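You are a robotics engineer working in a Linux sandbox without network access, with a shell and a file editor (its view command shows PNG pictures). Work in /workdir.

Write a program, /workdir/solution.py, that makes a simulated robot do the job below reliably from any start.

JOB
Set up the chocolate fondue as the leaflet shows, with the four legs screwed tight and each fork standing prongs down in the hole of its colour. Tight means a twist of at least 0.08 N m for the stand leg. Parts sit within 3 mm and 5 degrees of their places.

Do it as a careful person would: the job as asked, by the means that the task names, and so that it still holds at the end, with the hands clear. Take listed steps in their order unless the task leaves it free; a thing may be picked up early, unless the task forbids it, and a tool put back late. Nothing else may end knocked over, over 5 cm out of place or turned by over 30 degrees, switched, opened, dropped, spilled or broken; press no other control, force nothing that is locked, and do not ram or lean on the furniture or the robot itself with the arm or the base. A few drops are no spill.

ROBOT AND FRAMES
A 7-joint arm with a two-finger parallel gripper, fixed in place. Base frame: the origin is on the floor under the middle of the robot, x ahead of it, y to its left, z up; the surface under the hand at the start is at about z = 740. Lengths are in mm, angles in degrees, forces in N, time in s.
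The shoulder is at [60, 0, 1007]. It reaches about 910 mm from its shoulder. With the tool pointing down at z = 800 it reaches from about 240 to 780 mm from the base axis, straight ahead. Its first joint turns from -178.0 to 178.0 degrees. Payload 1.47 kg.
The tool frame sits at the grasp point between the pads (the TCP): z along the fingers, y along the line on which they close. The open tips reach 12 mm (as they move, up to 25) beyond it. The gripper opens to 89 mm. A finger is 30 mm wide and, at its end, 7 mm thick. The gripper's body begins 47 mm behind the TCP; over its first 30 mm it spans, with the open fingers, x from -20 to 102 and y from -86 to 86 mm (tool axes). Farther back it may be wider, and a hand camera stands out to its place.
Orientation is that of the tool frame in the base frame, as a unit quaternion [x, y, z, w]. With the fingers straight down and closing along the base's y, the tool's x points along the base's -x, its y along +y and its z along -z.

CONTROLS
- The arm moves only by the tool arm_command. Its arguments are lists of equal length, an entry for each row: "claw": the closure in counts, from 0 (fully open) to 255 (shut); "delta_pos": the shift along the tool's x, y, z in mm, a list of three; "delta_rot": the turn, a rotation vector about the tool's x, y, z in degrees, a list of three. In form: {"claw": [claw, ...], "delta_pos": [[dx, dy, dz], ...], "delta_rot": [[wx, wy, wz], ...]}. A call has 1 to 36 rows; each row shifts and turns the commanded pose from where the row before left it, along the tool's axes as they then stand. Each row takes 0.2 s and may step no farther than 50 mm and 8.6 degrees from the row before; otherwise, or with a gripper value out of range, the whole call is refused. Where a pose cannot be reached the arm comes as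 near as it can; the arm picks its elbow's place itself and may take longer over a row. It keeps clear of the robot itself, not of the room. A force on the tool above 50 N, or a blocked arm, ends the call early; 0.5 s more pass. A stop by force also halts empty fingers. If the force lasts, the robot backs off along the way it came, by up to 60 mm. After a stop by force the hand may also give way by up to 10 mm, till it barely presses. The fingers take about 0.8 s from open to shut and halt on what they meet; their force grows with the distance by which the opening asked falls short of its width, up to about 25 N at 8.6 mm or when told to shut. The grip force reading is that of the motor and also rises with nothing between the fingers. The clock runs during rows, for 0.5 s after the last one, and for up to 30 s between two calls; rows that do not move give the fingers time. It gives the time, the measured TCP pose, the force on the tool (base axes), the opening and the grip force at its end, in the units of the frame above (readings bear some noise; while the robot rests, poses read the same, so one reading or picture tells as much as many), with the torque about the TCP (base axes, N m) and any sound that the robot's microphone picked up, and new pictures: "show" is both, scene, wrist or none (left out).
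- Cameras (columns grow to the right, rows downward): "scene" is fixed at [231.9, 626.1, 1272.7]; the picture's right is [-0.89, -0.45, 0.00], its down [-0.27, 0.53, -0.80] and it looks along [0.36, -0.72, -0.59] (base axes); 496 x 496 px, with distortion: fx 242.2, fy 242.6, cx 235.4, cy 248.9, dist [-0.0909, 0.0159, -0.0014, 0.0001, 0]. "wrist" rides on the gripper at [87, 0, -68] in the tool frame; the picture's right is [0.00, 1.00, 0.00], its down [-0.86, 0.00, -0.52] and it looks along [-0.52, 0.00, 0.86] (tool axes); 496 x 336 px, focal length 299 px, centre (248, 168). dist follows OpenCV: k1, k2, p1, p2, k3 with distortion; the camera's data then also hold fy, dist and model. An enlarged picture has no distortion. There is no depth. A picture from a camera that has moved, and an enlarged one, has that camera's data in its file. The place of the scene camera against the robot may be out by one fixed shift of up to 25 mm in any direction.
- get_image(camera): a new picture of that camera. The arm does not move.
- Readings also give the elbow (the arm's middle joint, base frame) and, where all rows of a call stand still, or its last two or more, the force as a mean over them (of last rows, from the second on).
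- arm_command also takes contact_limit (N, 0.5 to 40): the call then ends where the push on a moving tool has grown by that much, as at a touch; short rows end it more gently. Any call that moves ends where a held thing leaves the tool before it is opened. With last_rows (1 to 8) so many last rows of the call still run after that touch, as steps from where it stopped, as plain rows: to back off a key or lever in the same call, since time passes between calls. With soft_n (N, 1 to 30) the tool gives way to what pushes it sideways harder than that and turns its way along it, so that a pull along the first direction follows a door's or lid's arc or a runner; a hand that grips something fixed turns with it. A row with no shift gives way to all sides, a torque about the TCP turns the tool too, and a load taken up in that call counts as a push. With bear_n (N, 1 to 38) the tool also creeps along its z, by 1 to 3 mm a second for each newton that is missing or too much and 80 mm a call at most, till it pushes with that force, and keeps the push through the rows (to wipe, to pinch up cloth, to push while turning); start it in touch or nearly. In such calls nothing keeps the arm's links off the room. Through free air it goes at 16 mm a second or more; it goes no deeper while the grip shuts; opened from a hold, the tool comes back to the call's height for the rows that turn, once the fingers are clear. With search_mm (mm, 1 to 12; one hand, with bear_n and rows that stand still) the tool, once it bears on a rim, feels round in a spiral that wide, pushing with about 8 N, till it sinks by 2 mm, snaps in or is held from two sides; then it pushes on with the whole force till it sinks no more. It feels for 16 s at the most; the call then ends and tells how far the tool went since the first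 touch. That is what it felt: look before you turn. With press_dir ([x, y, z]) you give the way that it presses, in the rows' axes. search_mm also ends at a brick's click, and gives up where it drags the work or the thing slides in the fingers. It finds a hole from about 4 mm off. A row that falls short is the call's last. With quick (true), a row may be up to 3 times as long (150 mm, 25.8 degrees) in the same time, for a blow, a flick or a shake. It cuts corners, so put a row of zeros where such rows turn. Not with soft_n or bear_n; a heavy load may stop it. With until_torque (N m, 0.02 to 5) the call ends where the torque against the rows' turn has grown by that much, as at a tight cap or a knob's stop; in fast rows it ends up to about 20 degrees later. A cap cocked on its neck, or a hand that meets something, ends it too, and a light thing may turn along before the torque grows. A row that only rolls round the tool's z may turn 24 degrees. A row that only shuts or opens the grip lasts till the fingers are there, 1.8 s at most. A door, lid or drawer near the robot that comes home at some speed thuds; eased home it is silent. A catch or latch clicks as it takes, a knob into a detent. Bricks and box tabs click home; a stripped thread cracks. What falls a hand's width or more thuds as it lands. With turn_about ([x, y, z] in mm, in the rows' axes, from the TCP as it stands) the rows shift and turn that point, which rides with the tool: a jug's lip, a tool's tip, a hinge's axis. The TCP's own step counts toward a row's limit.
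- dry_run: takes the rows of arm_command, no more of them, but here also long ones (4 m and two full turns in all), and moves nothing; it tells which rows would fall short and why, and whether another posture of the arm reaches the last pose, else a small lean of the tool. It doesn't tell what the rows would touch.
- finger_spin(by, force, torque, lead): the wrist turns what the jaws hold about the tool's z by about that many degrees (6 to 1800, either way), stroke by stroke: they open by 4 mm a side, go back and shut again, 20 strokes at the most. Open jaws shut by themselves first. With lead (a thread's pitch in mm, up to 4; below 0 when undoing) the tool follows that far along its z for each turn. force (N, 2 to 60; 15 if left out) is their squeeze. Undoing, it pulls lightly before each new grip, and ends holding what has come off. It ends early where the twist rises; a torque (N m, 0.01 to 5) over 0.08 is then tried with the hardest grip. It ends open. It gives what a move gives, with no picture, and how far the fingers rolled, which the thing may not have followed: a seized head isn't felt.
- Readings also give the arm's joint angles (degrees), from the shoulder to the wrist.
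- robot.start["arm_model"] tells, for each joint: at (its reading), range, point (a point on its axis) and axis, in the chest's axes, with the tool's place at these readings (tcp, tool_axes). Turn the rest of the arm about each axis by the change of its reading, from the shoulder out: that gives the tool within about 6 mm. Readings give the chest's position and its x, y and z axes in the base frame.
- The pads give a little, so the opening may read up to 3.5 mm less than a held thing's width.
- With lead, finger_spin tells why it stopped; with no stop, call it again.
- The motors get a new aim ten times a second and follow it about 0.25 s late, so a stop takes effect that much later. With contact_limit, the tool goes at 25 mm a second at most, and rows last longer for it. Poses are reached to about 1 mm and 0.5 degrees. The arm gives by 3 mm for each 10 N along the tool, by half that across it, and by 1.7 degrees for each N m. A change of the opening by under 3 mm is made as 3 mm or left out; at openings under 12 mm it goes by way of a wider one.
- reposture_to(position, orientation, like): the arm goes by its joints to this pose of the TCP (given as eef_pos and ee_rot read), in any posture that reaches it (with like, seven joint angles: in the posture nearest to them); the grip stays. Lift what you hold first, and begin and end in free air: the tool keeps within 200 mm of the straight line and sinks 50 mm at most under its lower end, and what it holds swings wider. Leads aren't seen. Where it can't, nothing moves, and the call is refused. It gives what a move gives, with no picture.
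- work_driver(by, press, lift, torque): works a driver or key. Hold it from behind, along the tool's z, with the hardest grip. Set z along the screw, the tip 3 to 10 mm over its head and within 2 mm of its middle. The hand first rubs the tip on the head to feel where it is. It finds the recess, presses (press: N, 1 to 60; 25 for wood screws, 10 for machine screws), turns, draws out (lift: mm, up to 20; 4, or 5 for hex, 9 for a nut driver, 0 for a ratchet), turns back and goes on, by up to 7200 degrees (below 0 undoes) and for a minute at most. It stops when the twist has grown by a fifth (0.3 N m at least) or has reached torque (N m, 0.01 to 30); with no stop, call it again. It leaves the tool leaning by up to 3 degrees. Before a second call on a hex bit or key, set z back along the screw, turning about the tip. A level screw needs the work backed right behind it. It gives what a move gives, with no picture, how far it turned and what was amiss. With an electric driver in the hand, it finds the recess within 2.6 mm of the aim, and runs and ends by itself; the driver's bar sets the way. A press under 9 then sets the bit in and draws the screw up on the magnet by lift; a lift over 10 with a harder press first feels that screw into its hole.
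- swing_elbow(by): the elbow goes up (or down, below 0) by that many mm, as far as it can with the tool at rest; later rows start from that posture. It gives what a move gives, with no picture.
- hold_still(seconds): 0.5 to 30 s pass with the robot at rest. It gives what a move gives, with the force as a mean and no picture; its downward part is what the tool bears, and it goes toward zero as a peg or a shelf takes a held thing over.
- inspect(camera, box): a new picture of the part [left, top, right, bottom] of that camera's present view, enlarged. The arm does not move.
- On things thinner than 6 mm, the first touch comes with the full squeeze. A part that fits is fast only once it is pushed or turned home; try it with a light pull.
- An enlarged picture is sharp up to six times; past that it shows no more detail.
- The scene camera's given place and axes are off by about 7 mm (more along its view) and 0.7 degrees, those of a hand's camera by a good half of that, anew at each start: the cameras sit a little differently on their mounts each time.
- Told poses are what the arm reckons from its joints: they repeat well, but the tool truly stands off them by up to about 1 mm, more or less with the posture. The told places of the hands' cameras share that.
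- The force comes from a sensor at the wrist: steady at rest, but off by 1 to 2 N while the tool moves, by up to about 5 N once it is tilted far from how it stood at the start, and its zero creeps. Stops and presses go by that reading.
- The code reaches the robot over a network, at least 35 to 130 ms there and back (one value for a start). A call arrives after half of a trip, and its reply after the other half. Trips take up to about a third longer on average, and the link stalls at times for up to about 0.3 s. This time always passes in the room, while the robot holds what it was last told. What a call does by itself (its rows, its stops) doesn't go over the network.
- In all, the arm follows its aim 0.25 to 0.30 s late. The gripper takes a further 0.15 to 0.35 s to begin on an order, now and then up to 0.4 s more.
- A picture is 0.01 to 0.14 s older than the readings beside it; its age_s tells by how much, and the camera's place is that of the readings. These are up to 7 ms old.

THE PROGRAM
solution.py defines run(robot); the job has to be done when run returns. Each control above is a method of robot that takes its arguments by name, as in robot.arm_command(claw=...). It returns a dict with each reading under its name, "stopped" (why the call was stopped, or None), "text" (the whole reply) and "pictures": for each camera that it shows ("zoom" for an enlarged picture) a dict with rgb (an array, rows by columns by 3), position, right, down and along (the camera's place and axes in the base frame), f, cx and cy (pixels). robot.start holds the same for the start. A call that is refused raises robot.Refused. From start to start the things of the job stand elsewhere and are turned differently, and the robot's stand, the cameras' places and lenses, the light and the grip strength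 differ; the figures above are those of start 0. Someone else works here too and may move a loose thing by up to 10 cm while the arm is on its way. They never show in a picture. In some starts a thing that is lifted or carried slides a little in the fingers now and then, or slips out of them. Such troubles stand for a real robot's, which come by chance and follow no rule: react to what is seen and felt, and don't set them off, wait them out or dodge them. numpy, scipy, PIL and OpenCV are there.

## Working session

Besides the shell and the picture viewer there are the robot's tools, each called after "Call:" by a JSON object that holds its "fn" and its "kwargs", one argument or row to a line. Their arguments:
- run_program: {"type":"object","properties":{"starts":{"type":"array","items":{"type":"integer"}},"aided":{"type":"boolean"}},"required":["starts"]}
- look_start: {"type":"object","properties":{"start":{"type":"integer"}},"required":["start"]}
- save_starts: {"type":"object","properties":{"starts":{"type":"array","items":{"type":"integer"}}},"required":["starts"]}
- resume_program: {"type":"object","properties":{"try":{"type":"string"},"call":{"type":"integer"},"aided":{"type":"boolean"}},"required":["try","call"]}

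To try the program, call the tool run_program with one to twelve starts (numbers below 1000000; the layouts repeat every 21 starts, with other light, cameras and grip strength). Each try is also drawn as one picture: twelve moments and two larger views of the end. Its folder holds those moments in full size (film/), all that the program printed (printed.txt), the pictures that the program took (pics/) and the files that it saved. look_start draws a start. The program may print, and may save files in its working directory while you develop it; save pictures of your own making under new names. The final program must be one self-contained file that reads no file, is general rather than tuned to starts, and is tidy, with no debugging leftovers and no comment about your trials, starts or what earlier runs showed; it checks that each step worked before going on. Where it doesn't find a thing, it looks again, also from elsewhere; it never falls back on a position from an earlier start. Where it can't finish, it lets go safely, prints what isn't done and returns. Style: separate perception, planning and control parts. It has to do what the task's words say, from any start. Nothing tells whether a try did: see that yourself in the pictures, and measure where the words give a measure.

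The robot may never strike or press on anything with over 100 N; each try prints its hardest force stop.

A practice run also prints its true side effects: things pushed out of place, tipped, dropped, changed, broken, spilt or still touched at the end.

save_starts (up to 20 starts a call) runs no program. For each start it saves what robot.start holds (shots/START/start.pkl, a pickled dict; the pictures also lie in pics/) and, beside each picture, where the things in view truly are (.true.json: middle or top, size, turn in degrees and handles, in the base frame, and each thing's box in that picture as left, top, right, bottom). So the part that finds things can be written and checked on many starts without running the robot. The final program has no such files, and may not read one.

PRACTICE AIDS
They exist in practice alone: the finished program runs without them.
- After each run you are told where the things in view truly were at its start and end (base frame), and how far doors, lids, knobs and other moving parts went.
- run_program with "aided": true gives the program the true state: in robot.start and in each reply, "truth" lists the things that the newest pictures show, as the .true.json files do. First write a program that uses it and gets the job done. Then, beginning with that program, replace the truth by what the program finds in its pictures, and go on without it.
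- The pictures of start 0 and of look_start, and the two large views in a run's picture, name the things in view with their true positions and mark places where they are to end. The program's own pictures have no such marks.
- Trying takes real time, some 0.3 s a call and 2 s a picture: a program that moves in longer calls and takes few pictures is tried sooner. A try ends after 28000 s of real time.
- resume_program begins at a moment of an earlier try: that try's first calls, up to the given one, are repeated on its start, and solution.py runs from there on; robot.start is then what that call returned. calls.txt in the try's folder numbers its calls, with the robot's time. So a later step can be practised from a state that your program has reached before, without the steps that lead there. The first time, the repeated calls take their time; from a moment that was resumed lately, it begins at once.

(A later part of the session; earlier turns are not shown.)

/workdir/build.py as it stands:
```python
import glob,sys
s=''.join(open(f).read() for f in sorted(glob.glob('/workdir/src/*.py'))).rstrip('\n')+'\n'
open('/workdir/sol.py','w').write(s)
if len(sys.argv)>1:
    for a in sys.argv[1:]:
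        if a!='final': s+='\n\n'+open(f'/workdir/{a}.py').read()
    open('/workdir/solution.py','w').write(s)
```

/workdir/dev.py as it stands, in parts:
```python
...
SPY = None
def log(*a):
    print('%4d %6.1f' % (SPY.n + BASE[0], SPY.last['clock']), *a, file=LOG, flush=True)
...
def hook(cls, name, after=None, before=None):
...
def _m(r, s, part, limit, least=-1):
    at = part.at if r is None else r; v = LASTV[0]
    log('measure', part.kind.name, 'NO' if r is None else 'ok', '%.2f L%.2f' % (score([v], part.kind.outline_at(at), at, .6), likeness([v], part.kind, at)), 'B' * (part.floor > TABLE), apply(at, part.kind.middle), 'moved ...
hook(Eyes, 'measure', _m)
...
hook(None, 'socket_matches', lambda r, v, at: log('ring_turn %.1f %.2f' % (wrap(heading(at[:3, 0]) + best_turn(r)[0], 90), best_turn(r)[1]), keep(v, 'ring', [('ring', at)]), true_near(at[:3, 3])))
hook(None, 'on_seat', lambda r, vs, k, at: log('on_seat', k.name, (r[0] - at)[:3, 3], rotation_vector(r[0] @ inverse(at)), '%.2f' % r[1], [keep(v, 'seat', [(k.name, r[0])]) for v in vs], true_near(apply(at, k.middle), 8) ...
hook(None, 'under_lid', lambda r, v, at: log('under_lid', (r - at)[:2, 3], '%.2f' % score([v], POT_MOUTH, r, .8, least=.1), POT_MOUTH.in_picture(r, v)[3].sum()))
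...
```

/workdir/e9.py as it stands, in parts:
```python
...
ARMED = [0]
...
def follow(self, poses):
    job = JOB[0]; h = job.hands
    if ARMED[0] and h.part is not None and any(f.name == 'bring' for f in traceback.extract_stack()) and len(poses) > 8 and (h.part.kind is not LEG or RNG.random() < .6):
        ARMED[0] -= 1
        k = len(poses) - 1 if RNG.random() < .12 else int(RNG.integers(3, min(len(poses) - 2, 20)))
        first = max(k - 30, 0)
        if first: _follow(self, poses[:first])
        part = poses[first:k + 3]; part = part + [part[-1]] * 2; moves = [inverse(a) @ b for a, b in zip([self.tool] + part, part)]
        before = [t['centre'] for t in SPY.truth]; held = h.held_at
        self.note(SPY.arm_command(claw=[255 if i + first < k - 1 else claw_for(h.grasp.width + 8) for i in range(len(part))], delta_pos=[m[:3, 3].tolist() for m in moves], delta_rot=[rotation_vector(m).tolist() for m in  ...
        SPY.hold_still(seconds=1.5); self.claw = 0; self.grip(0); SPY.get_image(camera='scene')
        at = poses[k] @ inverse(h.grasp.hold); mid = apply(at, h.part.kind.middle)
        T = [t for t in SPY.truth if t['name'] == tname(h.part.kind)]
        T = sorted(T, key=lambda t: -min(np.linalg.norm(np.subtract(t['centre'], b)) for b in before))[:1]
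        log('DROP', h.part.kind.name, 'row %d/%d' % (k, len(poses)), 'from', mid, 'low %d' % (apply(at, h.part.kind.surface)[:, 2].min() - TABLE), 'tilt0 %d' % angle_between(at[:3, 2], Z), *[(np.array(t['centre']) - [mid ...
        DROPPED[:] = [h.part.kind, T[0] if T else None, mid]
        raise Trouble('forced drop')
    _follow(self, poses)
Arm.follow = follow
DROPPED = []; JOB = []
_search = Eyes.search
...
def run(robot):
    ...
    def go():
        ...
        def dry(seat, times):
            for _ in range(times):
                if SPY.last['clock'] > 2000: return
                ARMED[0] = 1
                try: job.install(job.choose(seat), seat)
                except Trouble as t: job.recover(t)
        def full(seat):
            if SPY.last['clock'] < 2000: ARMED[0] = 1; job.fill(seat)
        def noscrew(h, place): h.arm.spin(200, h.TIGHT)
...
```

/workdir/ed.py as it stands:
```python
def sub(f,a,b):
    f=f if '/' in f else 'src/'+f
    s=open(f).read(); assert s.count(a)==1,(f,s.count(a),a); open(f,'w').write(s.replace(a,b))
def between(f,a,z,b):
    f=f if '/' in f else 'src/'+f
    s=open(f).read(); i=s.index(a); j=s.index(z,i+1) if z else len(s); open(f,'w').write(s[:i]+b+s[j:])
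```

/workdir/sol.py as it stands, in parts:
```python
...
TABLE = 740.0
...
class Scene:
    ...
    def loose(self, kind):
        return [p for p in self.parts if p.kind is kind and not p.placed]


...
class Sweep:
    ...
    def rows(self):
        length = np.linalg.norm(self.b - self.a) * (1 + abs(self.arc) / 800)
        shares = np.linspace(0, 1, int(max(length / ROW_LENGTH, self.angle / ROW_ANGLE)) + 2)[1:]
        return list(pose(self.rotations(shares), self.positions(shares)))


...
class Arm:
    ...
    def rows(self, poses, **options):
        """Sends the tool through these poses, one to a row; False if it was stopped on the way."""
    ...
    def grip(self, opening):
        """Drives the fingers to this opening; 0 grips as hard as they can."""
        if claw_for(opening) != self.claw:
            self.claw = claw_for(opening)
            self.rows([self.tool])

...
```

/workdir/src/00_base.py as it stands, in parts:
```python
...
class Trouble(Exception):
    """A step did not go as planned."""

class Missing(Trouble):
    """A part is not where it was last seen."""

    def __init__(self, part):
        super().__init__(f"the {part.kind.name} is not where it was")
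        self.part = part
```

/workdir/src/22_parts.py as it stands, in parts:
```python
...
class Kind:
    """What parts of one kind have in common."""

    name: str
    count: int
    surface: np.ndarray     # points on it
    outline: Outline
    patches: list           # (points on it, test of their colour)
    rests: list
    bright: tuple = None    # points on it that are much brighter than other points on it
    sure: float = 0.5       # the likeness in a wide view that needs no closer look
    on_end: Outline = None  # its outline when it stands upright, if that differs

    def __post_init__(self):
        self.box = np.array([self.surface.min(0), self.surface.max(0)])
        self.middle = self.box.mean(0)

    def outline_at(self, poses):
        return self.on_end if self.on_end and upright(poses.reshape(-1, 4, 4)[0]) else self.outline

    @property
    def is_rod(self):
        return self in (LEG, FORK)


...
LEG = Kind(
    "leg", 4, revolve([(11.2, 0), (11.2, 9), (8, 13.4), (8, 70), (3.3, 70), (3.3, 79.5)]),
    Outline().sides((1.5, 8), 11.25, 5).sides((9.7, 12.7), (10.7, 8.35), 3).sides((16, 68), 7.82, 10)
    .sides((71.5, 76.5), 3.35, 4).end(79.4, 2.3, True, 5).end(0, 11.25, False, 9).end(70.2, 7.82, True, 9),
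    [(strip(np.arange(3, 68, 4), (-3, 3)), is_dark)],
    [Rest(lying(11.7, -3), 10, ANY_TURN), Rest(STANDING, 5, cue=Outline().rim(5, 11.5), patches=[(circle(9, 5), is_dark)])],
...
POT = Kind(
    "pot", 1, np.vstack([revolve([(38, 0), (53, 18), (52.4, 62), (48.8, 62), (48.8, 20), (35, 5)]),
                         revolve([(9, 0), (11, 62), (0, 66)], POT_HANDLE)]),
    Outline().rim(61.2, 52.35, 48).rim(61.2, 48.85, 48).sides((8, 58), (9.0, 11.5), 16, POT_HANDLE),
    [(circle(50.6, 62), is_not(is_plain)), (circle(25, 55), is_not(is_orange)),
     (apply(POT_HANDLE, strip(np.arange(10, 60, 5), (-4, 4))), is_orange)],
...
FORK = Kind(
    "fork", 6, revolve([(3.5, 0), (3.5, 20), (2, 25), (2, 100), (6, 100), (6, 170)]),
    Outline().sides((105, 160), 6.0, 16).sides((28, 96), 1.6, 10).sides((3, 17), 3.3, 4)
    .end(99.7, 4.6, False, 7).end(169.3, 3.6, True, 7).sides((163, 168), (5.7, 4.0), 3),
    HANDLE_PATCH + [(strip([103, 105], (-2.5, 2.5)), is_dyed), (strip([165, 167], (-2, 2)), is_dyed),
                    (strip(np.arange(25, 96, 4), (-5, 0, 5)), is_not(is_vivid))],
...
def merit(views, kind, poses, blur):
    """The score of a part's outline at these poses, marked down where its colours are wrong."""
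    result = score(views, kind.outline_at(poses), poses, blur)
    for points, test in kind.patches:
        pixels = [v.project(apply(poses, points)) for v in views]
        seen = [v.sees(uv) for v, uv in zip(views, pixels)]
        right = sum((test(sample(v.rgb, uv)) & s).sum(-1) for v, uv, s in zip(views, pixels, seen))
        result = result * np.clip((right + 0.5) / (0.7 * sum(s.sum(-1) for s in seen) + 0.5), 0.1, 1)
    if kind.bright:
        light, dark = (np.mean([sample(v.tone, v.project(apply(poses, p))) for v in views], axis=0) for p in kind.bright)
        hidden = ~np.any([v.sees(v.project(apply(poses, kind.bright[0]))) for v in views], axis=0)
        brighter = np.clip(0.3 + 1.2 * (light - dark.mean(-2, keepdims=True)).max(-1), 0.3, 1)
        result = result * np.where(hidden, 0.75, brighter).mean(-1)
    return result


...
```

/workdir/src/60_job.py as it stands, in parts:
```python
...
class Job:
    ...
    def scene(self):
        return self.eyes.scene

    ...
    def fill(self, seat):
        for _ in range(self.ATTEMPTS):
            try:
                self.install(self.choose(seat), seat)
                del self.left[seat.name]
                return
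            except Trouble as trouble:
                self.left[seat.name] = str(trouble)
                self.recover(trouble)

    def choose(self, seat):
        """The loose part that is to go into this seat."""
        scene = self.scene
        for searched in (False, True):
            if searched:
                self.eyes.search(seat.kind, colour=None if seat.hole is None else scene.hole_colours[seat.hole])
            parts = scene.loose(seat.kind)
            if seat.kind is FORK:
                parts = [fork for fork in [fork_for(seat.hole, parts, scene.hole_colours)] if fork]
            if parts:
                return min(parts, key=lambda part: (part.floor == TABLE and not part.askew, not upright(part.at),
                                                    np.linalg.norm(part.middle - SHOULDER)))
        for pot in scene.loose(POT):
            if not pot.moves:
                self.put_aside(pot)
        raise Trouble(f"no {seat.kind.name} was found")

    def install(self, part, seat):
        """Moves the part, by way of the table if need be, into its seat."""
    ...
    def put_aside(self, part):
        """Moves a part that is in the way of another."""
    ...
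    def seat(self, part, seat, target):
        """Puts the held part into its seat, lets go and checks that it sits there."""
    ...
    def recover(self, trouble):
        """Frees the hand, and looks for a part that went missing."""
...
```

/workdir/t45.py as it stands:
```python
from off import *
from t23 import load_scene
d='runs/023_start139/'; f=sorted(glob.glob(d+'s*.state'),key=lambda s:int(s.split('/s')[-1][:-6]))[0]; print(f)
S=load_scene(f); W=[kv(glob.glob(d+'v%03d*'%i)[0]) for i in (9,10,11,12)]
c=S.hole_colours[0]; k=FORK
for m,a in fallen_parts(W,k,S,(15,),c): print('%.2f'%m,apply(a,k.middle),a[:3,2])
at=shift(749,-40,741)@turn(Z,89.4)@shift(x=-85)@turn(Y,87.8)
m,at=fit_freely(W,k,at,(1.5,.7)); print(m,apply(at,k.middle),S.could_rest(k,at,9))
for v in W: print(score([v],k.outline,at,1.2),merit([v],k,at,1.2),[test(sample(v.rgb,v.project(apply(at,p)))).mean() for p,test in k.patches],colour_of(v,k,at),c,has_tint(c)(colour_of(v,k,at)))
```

```bash
cd /workdir && cat src/20_vision.py
```

```text
# ======================================================================================
# Perception: pictures, outlines and how they are matched
# ======================================================================================


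def sample(image, uv):
    """The image's values at these (fractional) pixels."""
    flat = np.nan_to_num(uv).reshape(-1, 2).astype(np.float32)
    width = 4096
    padded = np.zeros((-(-len(flat) // width) * width, 2), np.float32)
    padded[:len(flat)] = flat
    values = cv2.remap(image, padded.reshape(-1, width, 2), None, cv2.INTER_LINEAR)
    return values.reshape((-1,) + image.shape[2:])[:len(flat)].reshape(uv.shape[:-1] + image.shape[2:])


def edge_field(tone, blur):
    """The cosine and sine of twice the direction in which the colour changes at sharp edges.

    The size is near 1 at any clear edge, and near 0 on plain surfaces and in soft shadows.
    """
    detail = cv2.GaussianBlur(tone, (0, 0), blur) - cv2.GaussianBlur(tone, (0, 0), 2.5 * blur)
    gx = cv2.Sobel(detail, cv2.CV_32F, 1, 0) * blur / 8
    gy = cv2.Sobel(detail, cv2.CV_32F, 0, 1) * blur / 8
    xx, yy, xy = (gx * gx).mean(2), (gy * gy).mean(2), (gx * gy).mean(2)
    nearby = cv2.dilate(xx + yy, np.ones((2 * round(1.5 * blur) + 1,) * 2))
    return np.dstack([xx - yy, 2 * xy]) / (0.7 * (xx + yy) + 0.3 * nearby + (0.02 / blur ** 0.7) ** 2)[..., None]


class View:
    """A picture of the hand camera, with the camera's pose and the part that the fingers hide."""

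    def __init__(self, picture, mount, tool, opening):
        self.rgb = np.asarray(picture["rgb"])[..., :3].astype(np.float32)
        self.tone = np.log(self.rgb + 10)
        axes = np.column_stack([picture[k] for k in ("right", "down", "along")])
        self.told = pose(Rotation.from_matrix(axes).as_matrix(), picture["position"])
        self.f, self.centre = picture["f"], np.array([picture["cx"], picture["cy"]]) - 0.5
        self.tool, self.opening = tool, opening
        self.fields = {}
        self.mount(mount)

    def mount(self, correction):
        """Applies the correction of the camera's told pose, None while it is not known."""
        self.camera = self.told if correction is None else self.told @ correction
        self.eye = self.camera[:3, 3]
        margin = 5.0 if correction is None else 1.2
        self.clear = np.zeros(self.rgb.shape[:2], np.float32)
        self.clear[2:-2, 2:-2] = 1
        for box in corners(finger_boxes(self.opening) + [[-margin], [margin]]):
            self.hide(apply(self.tool, box))

    def hide(self, points):
        """Leaves out of all matching what lies behind a convex thing with these points."""
        points = points[self.depth(points) > 15]
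        if len(points) > 3:
            cv2.fillConvexPoly(self.clear, cv2.convexHull(self.project(points).astype(np.int32)), 0)

    def cover(self, points):
        """The same for a thing of any shape, with points all over its surface."""
        marks = np.zeros_like(self.clear)
        uv = self.project(points[self.depth(points) > 15]).round().astype(int)
        uv = uv[np.all((uv >= 0) & (uv < marks.shape[::-1]), axis=1)]
        marks[uv[:, 1], uv[:, 0]] = 1
        size = 2 * round(2.2 * self.f / max(np.median(self.depth(points)), 50)) + 1
        self.clear *= 1 - cv2.dilate(marks, cv2.getStructuringElement(cv2.MORPH_ELLIPSE, (size, size)))

    def depth(self, points):
        return (points - self.eye) @ self.camera[:3, 2]

    def project(self, points):
        local = (points - self.eye) @ self.camera[:3, :3]
        return local[..., :2] / np.maximum(local[..., 2:], 1e-3) * self.f + self.centre

    def ground(self, uv, height):
        """The points at this height that these pixels show."""
        uv = np.asarray(uv, float)
        rays = np.concatenate([(uv - self.centre) / self.f, np.ones_like(uv[..., :1])], -1)
        rays = rays @ self.camera[:3, :3].T
        return self.eye + rays * (height - self.eye[2]) / np.minimum(rays[..., 2:], -0.3)

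    def sees(self, uv):
        return sample(self.clear, uv) > 0.99

    def field(self, blur):
        blur = round(max(blur, 1.0) * 2) / 2
        if blur not in self.fields:
            self.fields[blur] = edge_field(self.tone, blur)
        return self.fields[blur]

    def colours(self, points):
        uv = self.project(points)
        return sample(self.rgb, uv)[self.sees(uv)]


class Outline:
    """The edges by which a thing shows in a picture, in its own frame.

    A row holds a point on an axis, the axis, a radius, an angle round the axis, a kind and a
    taper. Rims and lines are fixed on the thing; sides and ends make up the silhouette of a round
    body and depend on where it is seen from.
    """

    RIM, SIDE, TOP, BOTTOM, LINE = range(5)

    def __init__(self):
        self.rows = np.zeros((0, 13))

    def _add(self, kind, at, heights, radii, angles, taper=0.0):
        heights, radii, angles, kind, taper = (a.ravel() for a in np.broadcast_arrays(heights, radii, angles, kind, taper))
        centres = apply(at, np.outer(heights, Z))
        axes = np.tile(np.r_[at[:3, 2], at[:3, 0]], (len(heights), 1))
        rows = np.column_stack([centres, axes, radii, np.radians(angles), kind, taper])
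        self.rows = np.vstack([self.rows, rows])
        return self

    def rim(self, height, radius, count=36, at=np.eye(4)):
        return self._add(self.RIM, at, height, radius, np.arange(count) * 360 / count)

    def sides(self, heights, radii, count=12, at=np.eye(4)):
        radii = np.broadcast_to(radii, 2)
        return self._add(self.SIDE, at, np.linspace(*heights, count)[:, None], np.linspace(*radii, count)[:, None],
                         [0, 180], np.diff(radii) / np.diff(heights))

    def end(self, height, radius, top, count=7, at=np.eye(4), angles=(30, 150)):
        return self._add(self.TOP if top else self.BOTTOM, at, height, radius, np.linspace(*angles, count))

    def line(self, a, b, count):
        a, b = np.asarray(a, float), np.asarray(b, float)
        at = frame(b - a, np.cross(b - a, [0.1, 0.2, 1.0]), a)
        return self._add(self.LINE, at, np.linalg.norm(b - a) * (np.arange(count) + 0.5) / count, 0, 0)

    def edges(self, poses, eye):
        """Points and tangents of the edges, and which of them can show."""
        rotation = np.swapaxes(poses[..., :3, :3], -1, -2)
        centre = self.rows[:, :3] @ rotation + poses[..., None, :3, 3]
        axis, fixed = self.rows[:, 3:6] @ rotation, self.rows[:, 6:9] @ rotation
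        radius, angle, kind, taper = self.rows[:, 9:].T
        sight = centre - eye
        along = dot(sight, axis)
        across = sight - axis * along[..., None]
        lean = np.minimum(radius / np.maximum(np.linalg.norm(across, axis=-1), 1e-6), 1)
        sign = (kind == self.TOP) * 1.0 - (kind == self.BOTTOM)
        side, rim = kind == self.SIDE, kind == self.RIM
        toward = np.where(rim[:, None], fixed, -unit(across))
        share = np.where(side, lean, np.sin(angle) * np.where(sign == 0, 1, sign * np.sign(along)))
        sideways = np.where(side, np.sqrt(1 - lean ** 2), 1) * np.cos(angle)
        radial = toward * share[..., None] + np.cross(toward, axis) * sideways[..., None]
        tangent = np.where((side | (kind == self.LINE))[:, None], axis + taper[:, None] * radial, np.cross(axis, radial))
        shows = ~((side | (sign * along > 0)) & (lean > 0.6))
        return centre + radial * radius[:, None], tangent, shows

    def in_picture(self, poses, view):
        """Pixels and normals of the edges, their mm per pixel, and which are in view."""
        points, tangents, shows = self.edges(poses, view.eye)
        uv = view.project(points)
        normals = unit((view.project(points + 0.1 * tangents) - uv)[..., ::-1] * [1, -1])
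        return uv, normals, view.depth(points) / view.f, shows & view.sees(uv)


def doubled(normals):
    """Normals of edges, in the form that an edge field has."""
    nx, ny = normals[..., 0], normals[..., 1]
    return np.stack([nx * nx - ny * ny, 2 * nx * ny], -1)


def score(views, outline, poses, blur=1.0, least=0.75):
    """How well the outline at these poses matches the views; blur is in mm.

    An outline of which less than the share `least` is in view is marked down.
    """
    batch = 30000 // len(outline.rows)
    if poses.ndim == 3 and len(poses) > batch:
        return np.concatenate([score(views, outline, poses[i:i + batch], blur, least)
                               for i in range(0, len(poses), batch)])
    total, count = 0.0, 0.0
    for view in views:
        uv, normals, scale, seen = outline.in_picture(poses, view)
        values = sample(view.field(min(blur / max(np.median(scale), 0.05), 8)), uv)
        total = total + np.sum(dot(values, doubled(normals)) * seen, -1)
        count = count + seen.sum(-1)
    return total / np.maximum(count, max(least * len(outline.rows), 1))


def nearest_edges(view, outline, at, reach):
    """For each point of the outline, the best edge in the picture within reach (mm) of it."""
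    uv, normals, scale, seen = outline.in_picture(at, view)
    reach = np.maximum(reach / np.maximum(scale, 0.02), 2.0)
    offsets = np.linspace(-1, 1, 33)
    line = uv[:, None] + normals[:, None] * (reach[:, None] * offsets)[..., None]
    tangents = normals[:, None, ::-1] * [1, -1]
    step = normals[:, None] * np.maximum(reach / 10, 0.8)[:, None, None]
    change = np.mean([sample(view.tone, line + k * tangents + step) - sample(view.tone, line + k * tangents - step)
                      for k in (-2, -1, 0, 1, 2)], axis=0)
    strength = np.sqrt(np.mean(change ** 2, -1))
    peak = (strength[:, 1:-1] >= strength[:, :-2]) & (strength[:, 1:-1] > strength[:, 2:])
    merit = peak * np.sqrt(np.maximum(strength[:, 1:-1], 0)) * np.exp(-offsets[1:-1] ** 2)
    best, index = merit.argmax(1) + 1, np.arange(len(uv))
    before, top, after = (strength[index, best + k] for k in (-1, 0, 1))
    fraction = np.clip(0.5 * (before - after) / np.minimum(before - 2 * top + after, -1e-6), -0.5, 0.5)
    found = uv + normals * (reach * (offsets[best] + fraction / 16))[:, None]
    usable = seen & (merit.max(1) > 0) & view.sees(line[:, 0]) & view.sees(line[:, -1])
    return found, normals, scale, usable * np.clip(top / 0.2, 0, 1)


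def refine(views, outline, place, spread, reaches):
    """The parameters for which the outline at place(parameters, view) lies on the views' edges.

    spread tells how far from zero each parameter is expected to be; 0 keeps it there.
    """
    spread = np.asarray(spread, float)
    free = spread > 0

    def expand(scaled):
        parameters = np.zeros(len(spread))
        parameters[free] = scaled * spread[free]
        return parameters

    def residuals(scaled, matches, width):
        parts = []
        for view, (found, normals, scale, weight) in zip(views, matches):
            points = outline.edges(place(expand(scaled), view), view.eye)[0]
            miss = dot(view.project(points) - found, normals) * scale / width
            parts.append(np.sqrt(weight * np.log1p(miss ** 2)) * np.sign(miss))
        return np.concatenate(parts + [scaled])

    scaled = np.zeros(free.sum())
    for reach in reaches:
        matches = [nearest_edges(v, outline, place(expand(scaled), v), reach) for v in views]
        scaled = least_squares(residuals, scaled, args=(matches, reach / 4), max_nfev=8).x
    return expand(scaled)


def fit(views, outline, start, spread, axes=None, reaches=(3, 2, 1.2, 0.8)):
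    """The pose near start at which the outline fits best.

    spread is given along and about the axes of the pose `axes`: the room's, at the thing's
    origin, unless given.
    """
    axes = pose(position=start[:3, 3]) if axes is None else axes
    rest = inverse(axes) @ start
    return axes @ nudge(refine(views, outline, lambda p, _: axes @ nudge(p) @ rest, spread, reaches)) @ rest


def around(start, along, across, yaws=(0,), pivot=np.zeros(3)):
    """Poses near start: shifted along and across its axis on the level, and turned about the pivot."""
    dx, dy, yaw = grid(along, across, yaws)
    centre = pose(position=apply(start, pivot)) @ turn(Z, heading(start[:3, 2]))
    return centre @ shift(dx, dy) @ turn(Z, yaw) @ inverse(centre) @ start


def best_of(views, outline, poses, blur=1.5):
    return poses[np.argmax(score(views, outline, poses, blur))]


class TopView:
    """A view redrawn as seen from straight above, true to scale in the plane at one height."""

    def __init__(self, view, height, cell):
        rows, columns = view.rgb.shape[:2]
        seen = view.ground([[0, 0], [columns, 0], [0, rows], [columns, rows]], height)[:, :2]
        low, high = np.clip([seen.min(0) - 20, seen.max(0) + 20], view.eye[:2] - 500, view.eye[:2] + 500)
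        self.x, self.y = np.meshgrid(*(np.arange(a, b + 8 * cell, cell) for a, b in zip(low, high)))
        uv = view.project(np.dstack([self.x, self.y, np.full_like(self.x, height)]))
        valid = cv2.erode(view.sees(uv).astype(np.float32), np.ones((5, 5)))
        self.cell, self.rgb = cell, sample(view.rgb, uv)
        self.edges = edge_field(np.log(self.rgb + 10), 1.0) * valid[..., None]

    def gather(self, image, points, weights=1.0):
        """For each cell, the weighted mean of the image at these points round it."""
        cells = np.round(points[:, :2] / self.cell).astype(int)
        low, high = np.minimum(cells.min(0), 0), np.maximum(cells.max(0), 0)
        kernel = np.zeros((high - low + 1)[::-1], np.float32)
        np.add.at(kernel, tuple((cells - low).T[::-1]), weights / len(cells))
        return cv2.filter2D(image, -1, kernel, anchor=tuple(map(int, -low)), borderType=cv2.BORDER_CONSTANT)


def scan(view, outline, patches, poses, height, threshold, cell=1.8, depth=10.0):
    """(match, pose) where a thing with this outline and these colour patches may lie, the best first.

    The poses are those that are given, shifted on the level. Only edges within depth of this height count.
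    """
    top = TopView(view, height, cell)
    centred = [shift(*-apply(at, outline.rows[:, :3].mean(0))[:2]) @ at for at in poses]
    masks = [test(top.rgb).astype(np.float32) for _, test in patches]
    best, which = np.full(top.x.shape, -1.0), np.zeros(top.x.shape, int)
    for index, at in enumerate(centred):
        points, tangents, _ = outline.edges(at, 1e5 * Z)
        level = np.abs(points[:, 2] - height) < depth
        weights = doubled(unit(np.cross(tangents[level], Z)))
        match = sum(top.gather(top.edges[..., i], points[level], weights[:, i]) for i in (0, 1))
        for mask, (spots, _) in zip(masks, patches):
            match *= np.minimum(top.gather(mask, apply(at, spots)) / 0.7, 1)
        which[match > best] = index
        best = np.maximum(best, match)
    peaks = np.argwhere((best > threshold) & (best >= cv2.dilate(best, np.ones((13, 13)))))
    peaks = sorted(map(tuple, peaks), key=lambda p: -best[p])
    return [(best[p], shift(top.x[p], top.y[p]) @ centred[which[p]]) for p in peaks]
```

```bash
cd /workdir && cat > p.py <<'EOF'
from ed import *
sub('22_parts.py','''        brighter = np.clip(0.3 + 1.2 * (light - dark.mean(-2, keepdims=True)).max(-1), 0.3, 1)
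        result = result * np.where(hidden, 0.75, brighter).mean(-1)
''','''        contrast = light - dark.mean(-2, keepdims=True)
        contrast = contrast.max(-1) - np.minimum(contrast.min(-1), 0) * (contrast.max(-1) < 0.5) * (kind is FORK) * (np.ptp(contrast, axis=-1) > 0.4)
        result = result * np.where(hidden, 0.75, np.clip(0.3 + 1.2 * contrast, 0.3, 1)).mean(-1)
''')
between('22_parts.py','        contrast = contrast.max(-1) - np.minimum','        result = result * np.where(hidden',
'''        contrast = np.maximum(contrast.max(-1), (np.ptp(contrast, axis=-1) - 0.2) * (kind is FORK))
''')
sub('22_parts.py',"# points on it that are much brighter than other points on it","# points on it that stand out against other points on or beside it")
sub('./dev.py',"'B' * (part.floor > TABLE)","'B' * int(part.floor > TABLE)")
sub('./dev.py',"hook(None, 'on_seat', lambda r, vs, k, at: log(","hook(None, 'on_seat', lambda r, vs, k, at: len(vs) == 2 and log(")
sub('00_base.py','''class Missing(Trouble):''','''class NotFound(Trouble):
    """A search of the whole table did not turn up a part."""


class Missing(Trouble):''')
sub('60_job.py','''                return
            except Trouble as trouble:
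''','''                return
            except NotFound as trouble:
                self.left[seat.name] = str(trouble)
                return
            except Trouble as trouble:
''')
sub('60_job.py','''        for pot in scene.loose(POT):
            if not pot.moves:
                self.put_aside(pot)
        raise Trouble(f"no {seat.kind.name} was found")
''','''        for pot in scene.loose(POT):
            if seat.kind is LEG and not pot.moves:
                self.put_aside(pot)
                return self.choose(seat)
        raise NotFound(f"no {seat.kind.name} was found")
''')
sub('./e9.py',"""                except Trouble as t: job.recover(t)
""","""                except NotFound: DEAD.append(seat); return
                except Trouble as t: job.recover(t)
""")
sub('./e9.py',"if SPY.last['clock'] < 2000: ARMED","if SPY.last['clock'] < 2000 and seat not in DEAD: ARMED")
sub('./e9.py',"DROPPED = []; JOB = []","DROPPED = []; JOB = []; DEAD = []")
sub('./e9.py',"seat not in DEAD","not any(seat is d for d in DEAD)")
sub('./e9.py',"SPY.hold_still(seconds=1.5); self.claw = 0; self.grip(0); SPY.get_image(camera='scene')","SPY.hold_still(seconds=1.5); self.claw = 0; self.rows([self.tool]); self.grip(0); SPY.get_image(camera='scene')")
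EOF
python3 p.py && python3 build.py && python3 t45.py; grep -n "DROP" runs/023_start139/log.txt | cut -c1-200; grep -n "DROP\|exam\|SEARCHED\|FOUND" runs/023_start1{38,40}/log.txt | cut -c1-250; (python3 t41.py fork > o1.txt 2>&1; cat o1.txt)
```

```text
runs/023_start139/s95.state
0.36 [751.27 -39.14 744.01] [0.02 1.   0.06]
0.13 [722.27 177.57 836.2 ] [-0.03 -0.9  -0.43]
0.28566083310423473 [750.41 -39.43 744.52] True
0.4022449807373377 0.3833405168906744 [np.float64(1.0), np.float64(1.0), np.float64(0.75), np.float64(0.6666666666666666)] [17.44 53.25 12.61] [ 61.18 183.72  88.82] True
0.5181277595936903 0.38838025198921855 [np.float64(0.96875), np.float64(1.0), np.float64(0.5), np.float64(0.7777777777777778)] [15.6  55.9  18.07] [ 61.18 183.72  88.82] True
0.23153759463150006 0.21764311068494713 [np.float64(1.0), np.float64(1.0), np.float64(1.0), np.float64(0.6666666666666666)] [17.88 52.29 17.25] [ 61.18 183.72  88.82] True
0.33907734571457154 0.11501766997955844 [np.float64(1.0), np.float64(1.0), np.float64(1.0), np.float64(0.24074074074074073)] [99.15 91.09 46.9 ] [ 61.18 183.72  88.82] False
13:  89  174.6 DROP fork row 15/21 from [692.3 105.9 912.6] low 88 tilt0 12 (array([  56.7, -145.9,    6. ]), 'tilt', 90, [738.0, 754.0]) w0.0
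119: 302  655.0 DROP pot row 12/33 from [611.9  -7.1 808.5] low 37 tilt0 0 (array([-18.9,  57.1,  53. ]), 'tilt', 0, [762.0, 824.0]) w7.1
runs/023_start138/log.txt:15:  95  175.2 DROP tea light holder row 8/12 from [634.4 -20.7 788.4] low 40 tilt0 0 (array([-36.4,  19.7,  34. ]), 'tilt', 12, [760.0, 788.0]) w0.0
runs/023_start138/log.txt:20: 128  221.8 examined tea light holder 0.64 [598.2  -0.7 774.9] tilt11 AB ['v017', 'v018', 'v019', 'v020'] T[holder [-0.2 -0.3 -0.9] y126.0 t12]
runs/023_start138/log.txt:21: 128  221.8 SEARCHED tea light holder [634.  -21.6 776.5] [598.2  -0.7 774.9] tilt11 AB cpu 63
runs/023_start138/log.txt:22: 128  221.8 FOUND tea light holder (array([0.2, 0.3, 0.9]), 'tilt11', 'B', 'A')
runs/023_start140/log.txt:12:  88  169.0 DROP lid row 10/15 from [417.4 446.7 931.1] low 171 tilt0 0 (array([-19.4, -15.7,  47. ]), 'tilt', 6, [760.0, 815.0]) w0.0
runs/023_start140/log.txt:16: 119  221.1 examined lid 0.71 [397.2 430.7 789.7] tilt6 AB ['v014', 'v015', 'v016', 'v017'] T[ot lid [ 0.8  0.3 -2.7] y-115.0 t6]
runs/023_start140/log.txt:17: 119  221.1 SEARCHED lid [425.8 469.8 921.1] [397.2 430.7 789.7] tilt6 AB cpu 72
runs/023_start140/log.txt:18: 119  221.1 FOUND lid (array([-0.8, -0.3,  2.7]), 'tilt6', 'B', 'A')
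127:89 fork 3+0s MISS []
127:681 fork 2+1s #0 0.64/0.00 z0.65 t106/107 low  5 fl9  [-0.4  1.6 -1. ]
130:132 fork 2+1s #0 0.59/0.00 z0.58 t 98/98 low  9 fl9  [2.1 0.8 1.6]
130:452 fork 2+1s #0 0.48/0.00 z0.55 t 89/90 low  0 fl0  [ 0.2 -0.5 -0.9]
130:794 fork 4+1s #0 0.69/0.06 z0.74 t 90/90 low  0 fl0  [-1.  -0.4  0.5]
133:121 fork 3+0s MISS ['0.60', '0.60', '0.06']
133:217 fork 2+1s #0 0.62/0.07 z0.63 t 99/100 low  7 fl9  [-0.1  0.3 -0.4]
133:278 fork 2+1s #0 0.52/0.13 z0.60 t108/108 low  6 fl9  [ 0.5  0.3 -0.1]
133:489 fork 5+1s #0 0.63/0.44 z0.67 t 90/90 low  0 fl3  [ 0.9 -0.2  0.9]
133:758 fork 2+1s #0 0.58/0.00 z0.62 t 88/90 low 16 fl9  [ 0.8  1.1 -1.7]
133:809 fork 2+1s #0 0.60/0.00 z0.63 t 99/99 low  7 fl9  [-0.  -0.1 -0.4]
136:292 fork 1+1s #0 0.61/0.00 z0.65 t 91/90 low 17 fl9  [0.3 1.7 1.4]
136:471 fork 4+1s #0 0.63/0.31 z0.69 t 90/90 low 17 fl9  [-0.4  1.6  0.7]
136:569 fork 1+1s #0 0.54/0.00 z0.65 t108/108 low  5 fl9  [0.5 2.8 0. ]
136:738 fork 4+1s #0 0.63/0.34 z0.70 t 90/89 low 22 fl23  [0.3 1.  0.8]
136:796 fork 4+1s #0 0.61/0.22 z0.68 t 87/87 low 18 fl22  [-0.5  1.4  0.8]
```

```bash
cd /workdir && python3 - <<'EOF'
from ed import *
sub('./e9.py',"self.claw = 0; self.rows([self.tool]); self.grip(0)","self.claw = 0; self.grip(0)")
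EOF
python3 build.py dev e9 && python3 -m pyflakes solution.py 2>&1 | head; mkdir -p /tmp/x_start1 && cd /tmp/x_start1 && PYTHONPATH=/workdir python3 -c "import solution"
```

```text
python3.13: No module named pyflakes
Traceback (most recent call last):
  File "<string>", line 1, in <module>
    import solution
  File "/workdir/solution.py", line 12, in <module>
    import cv2
ModuleNotFoundError: No module named 'cv2'
```

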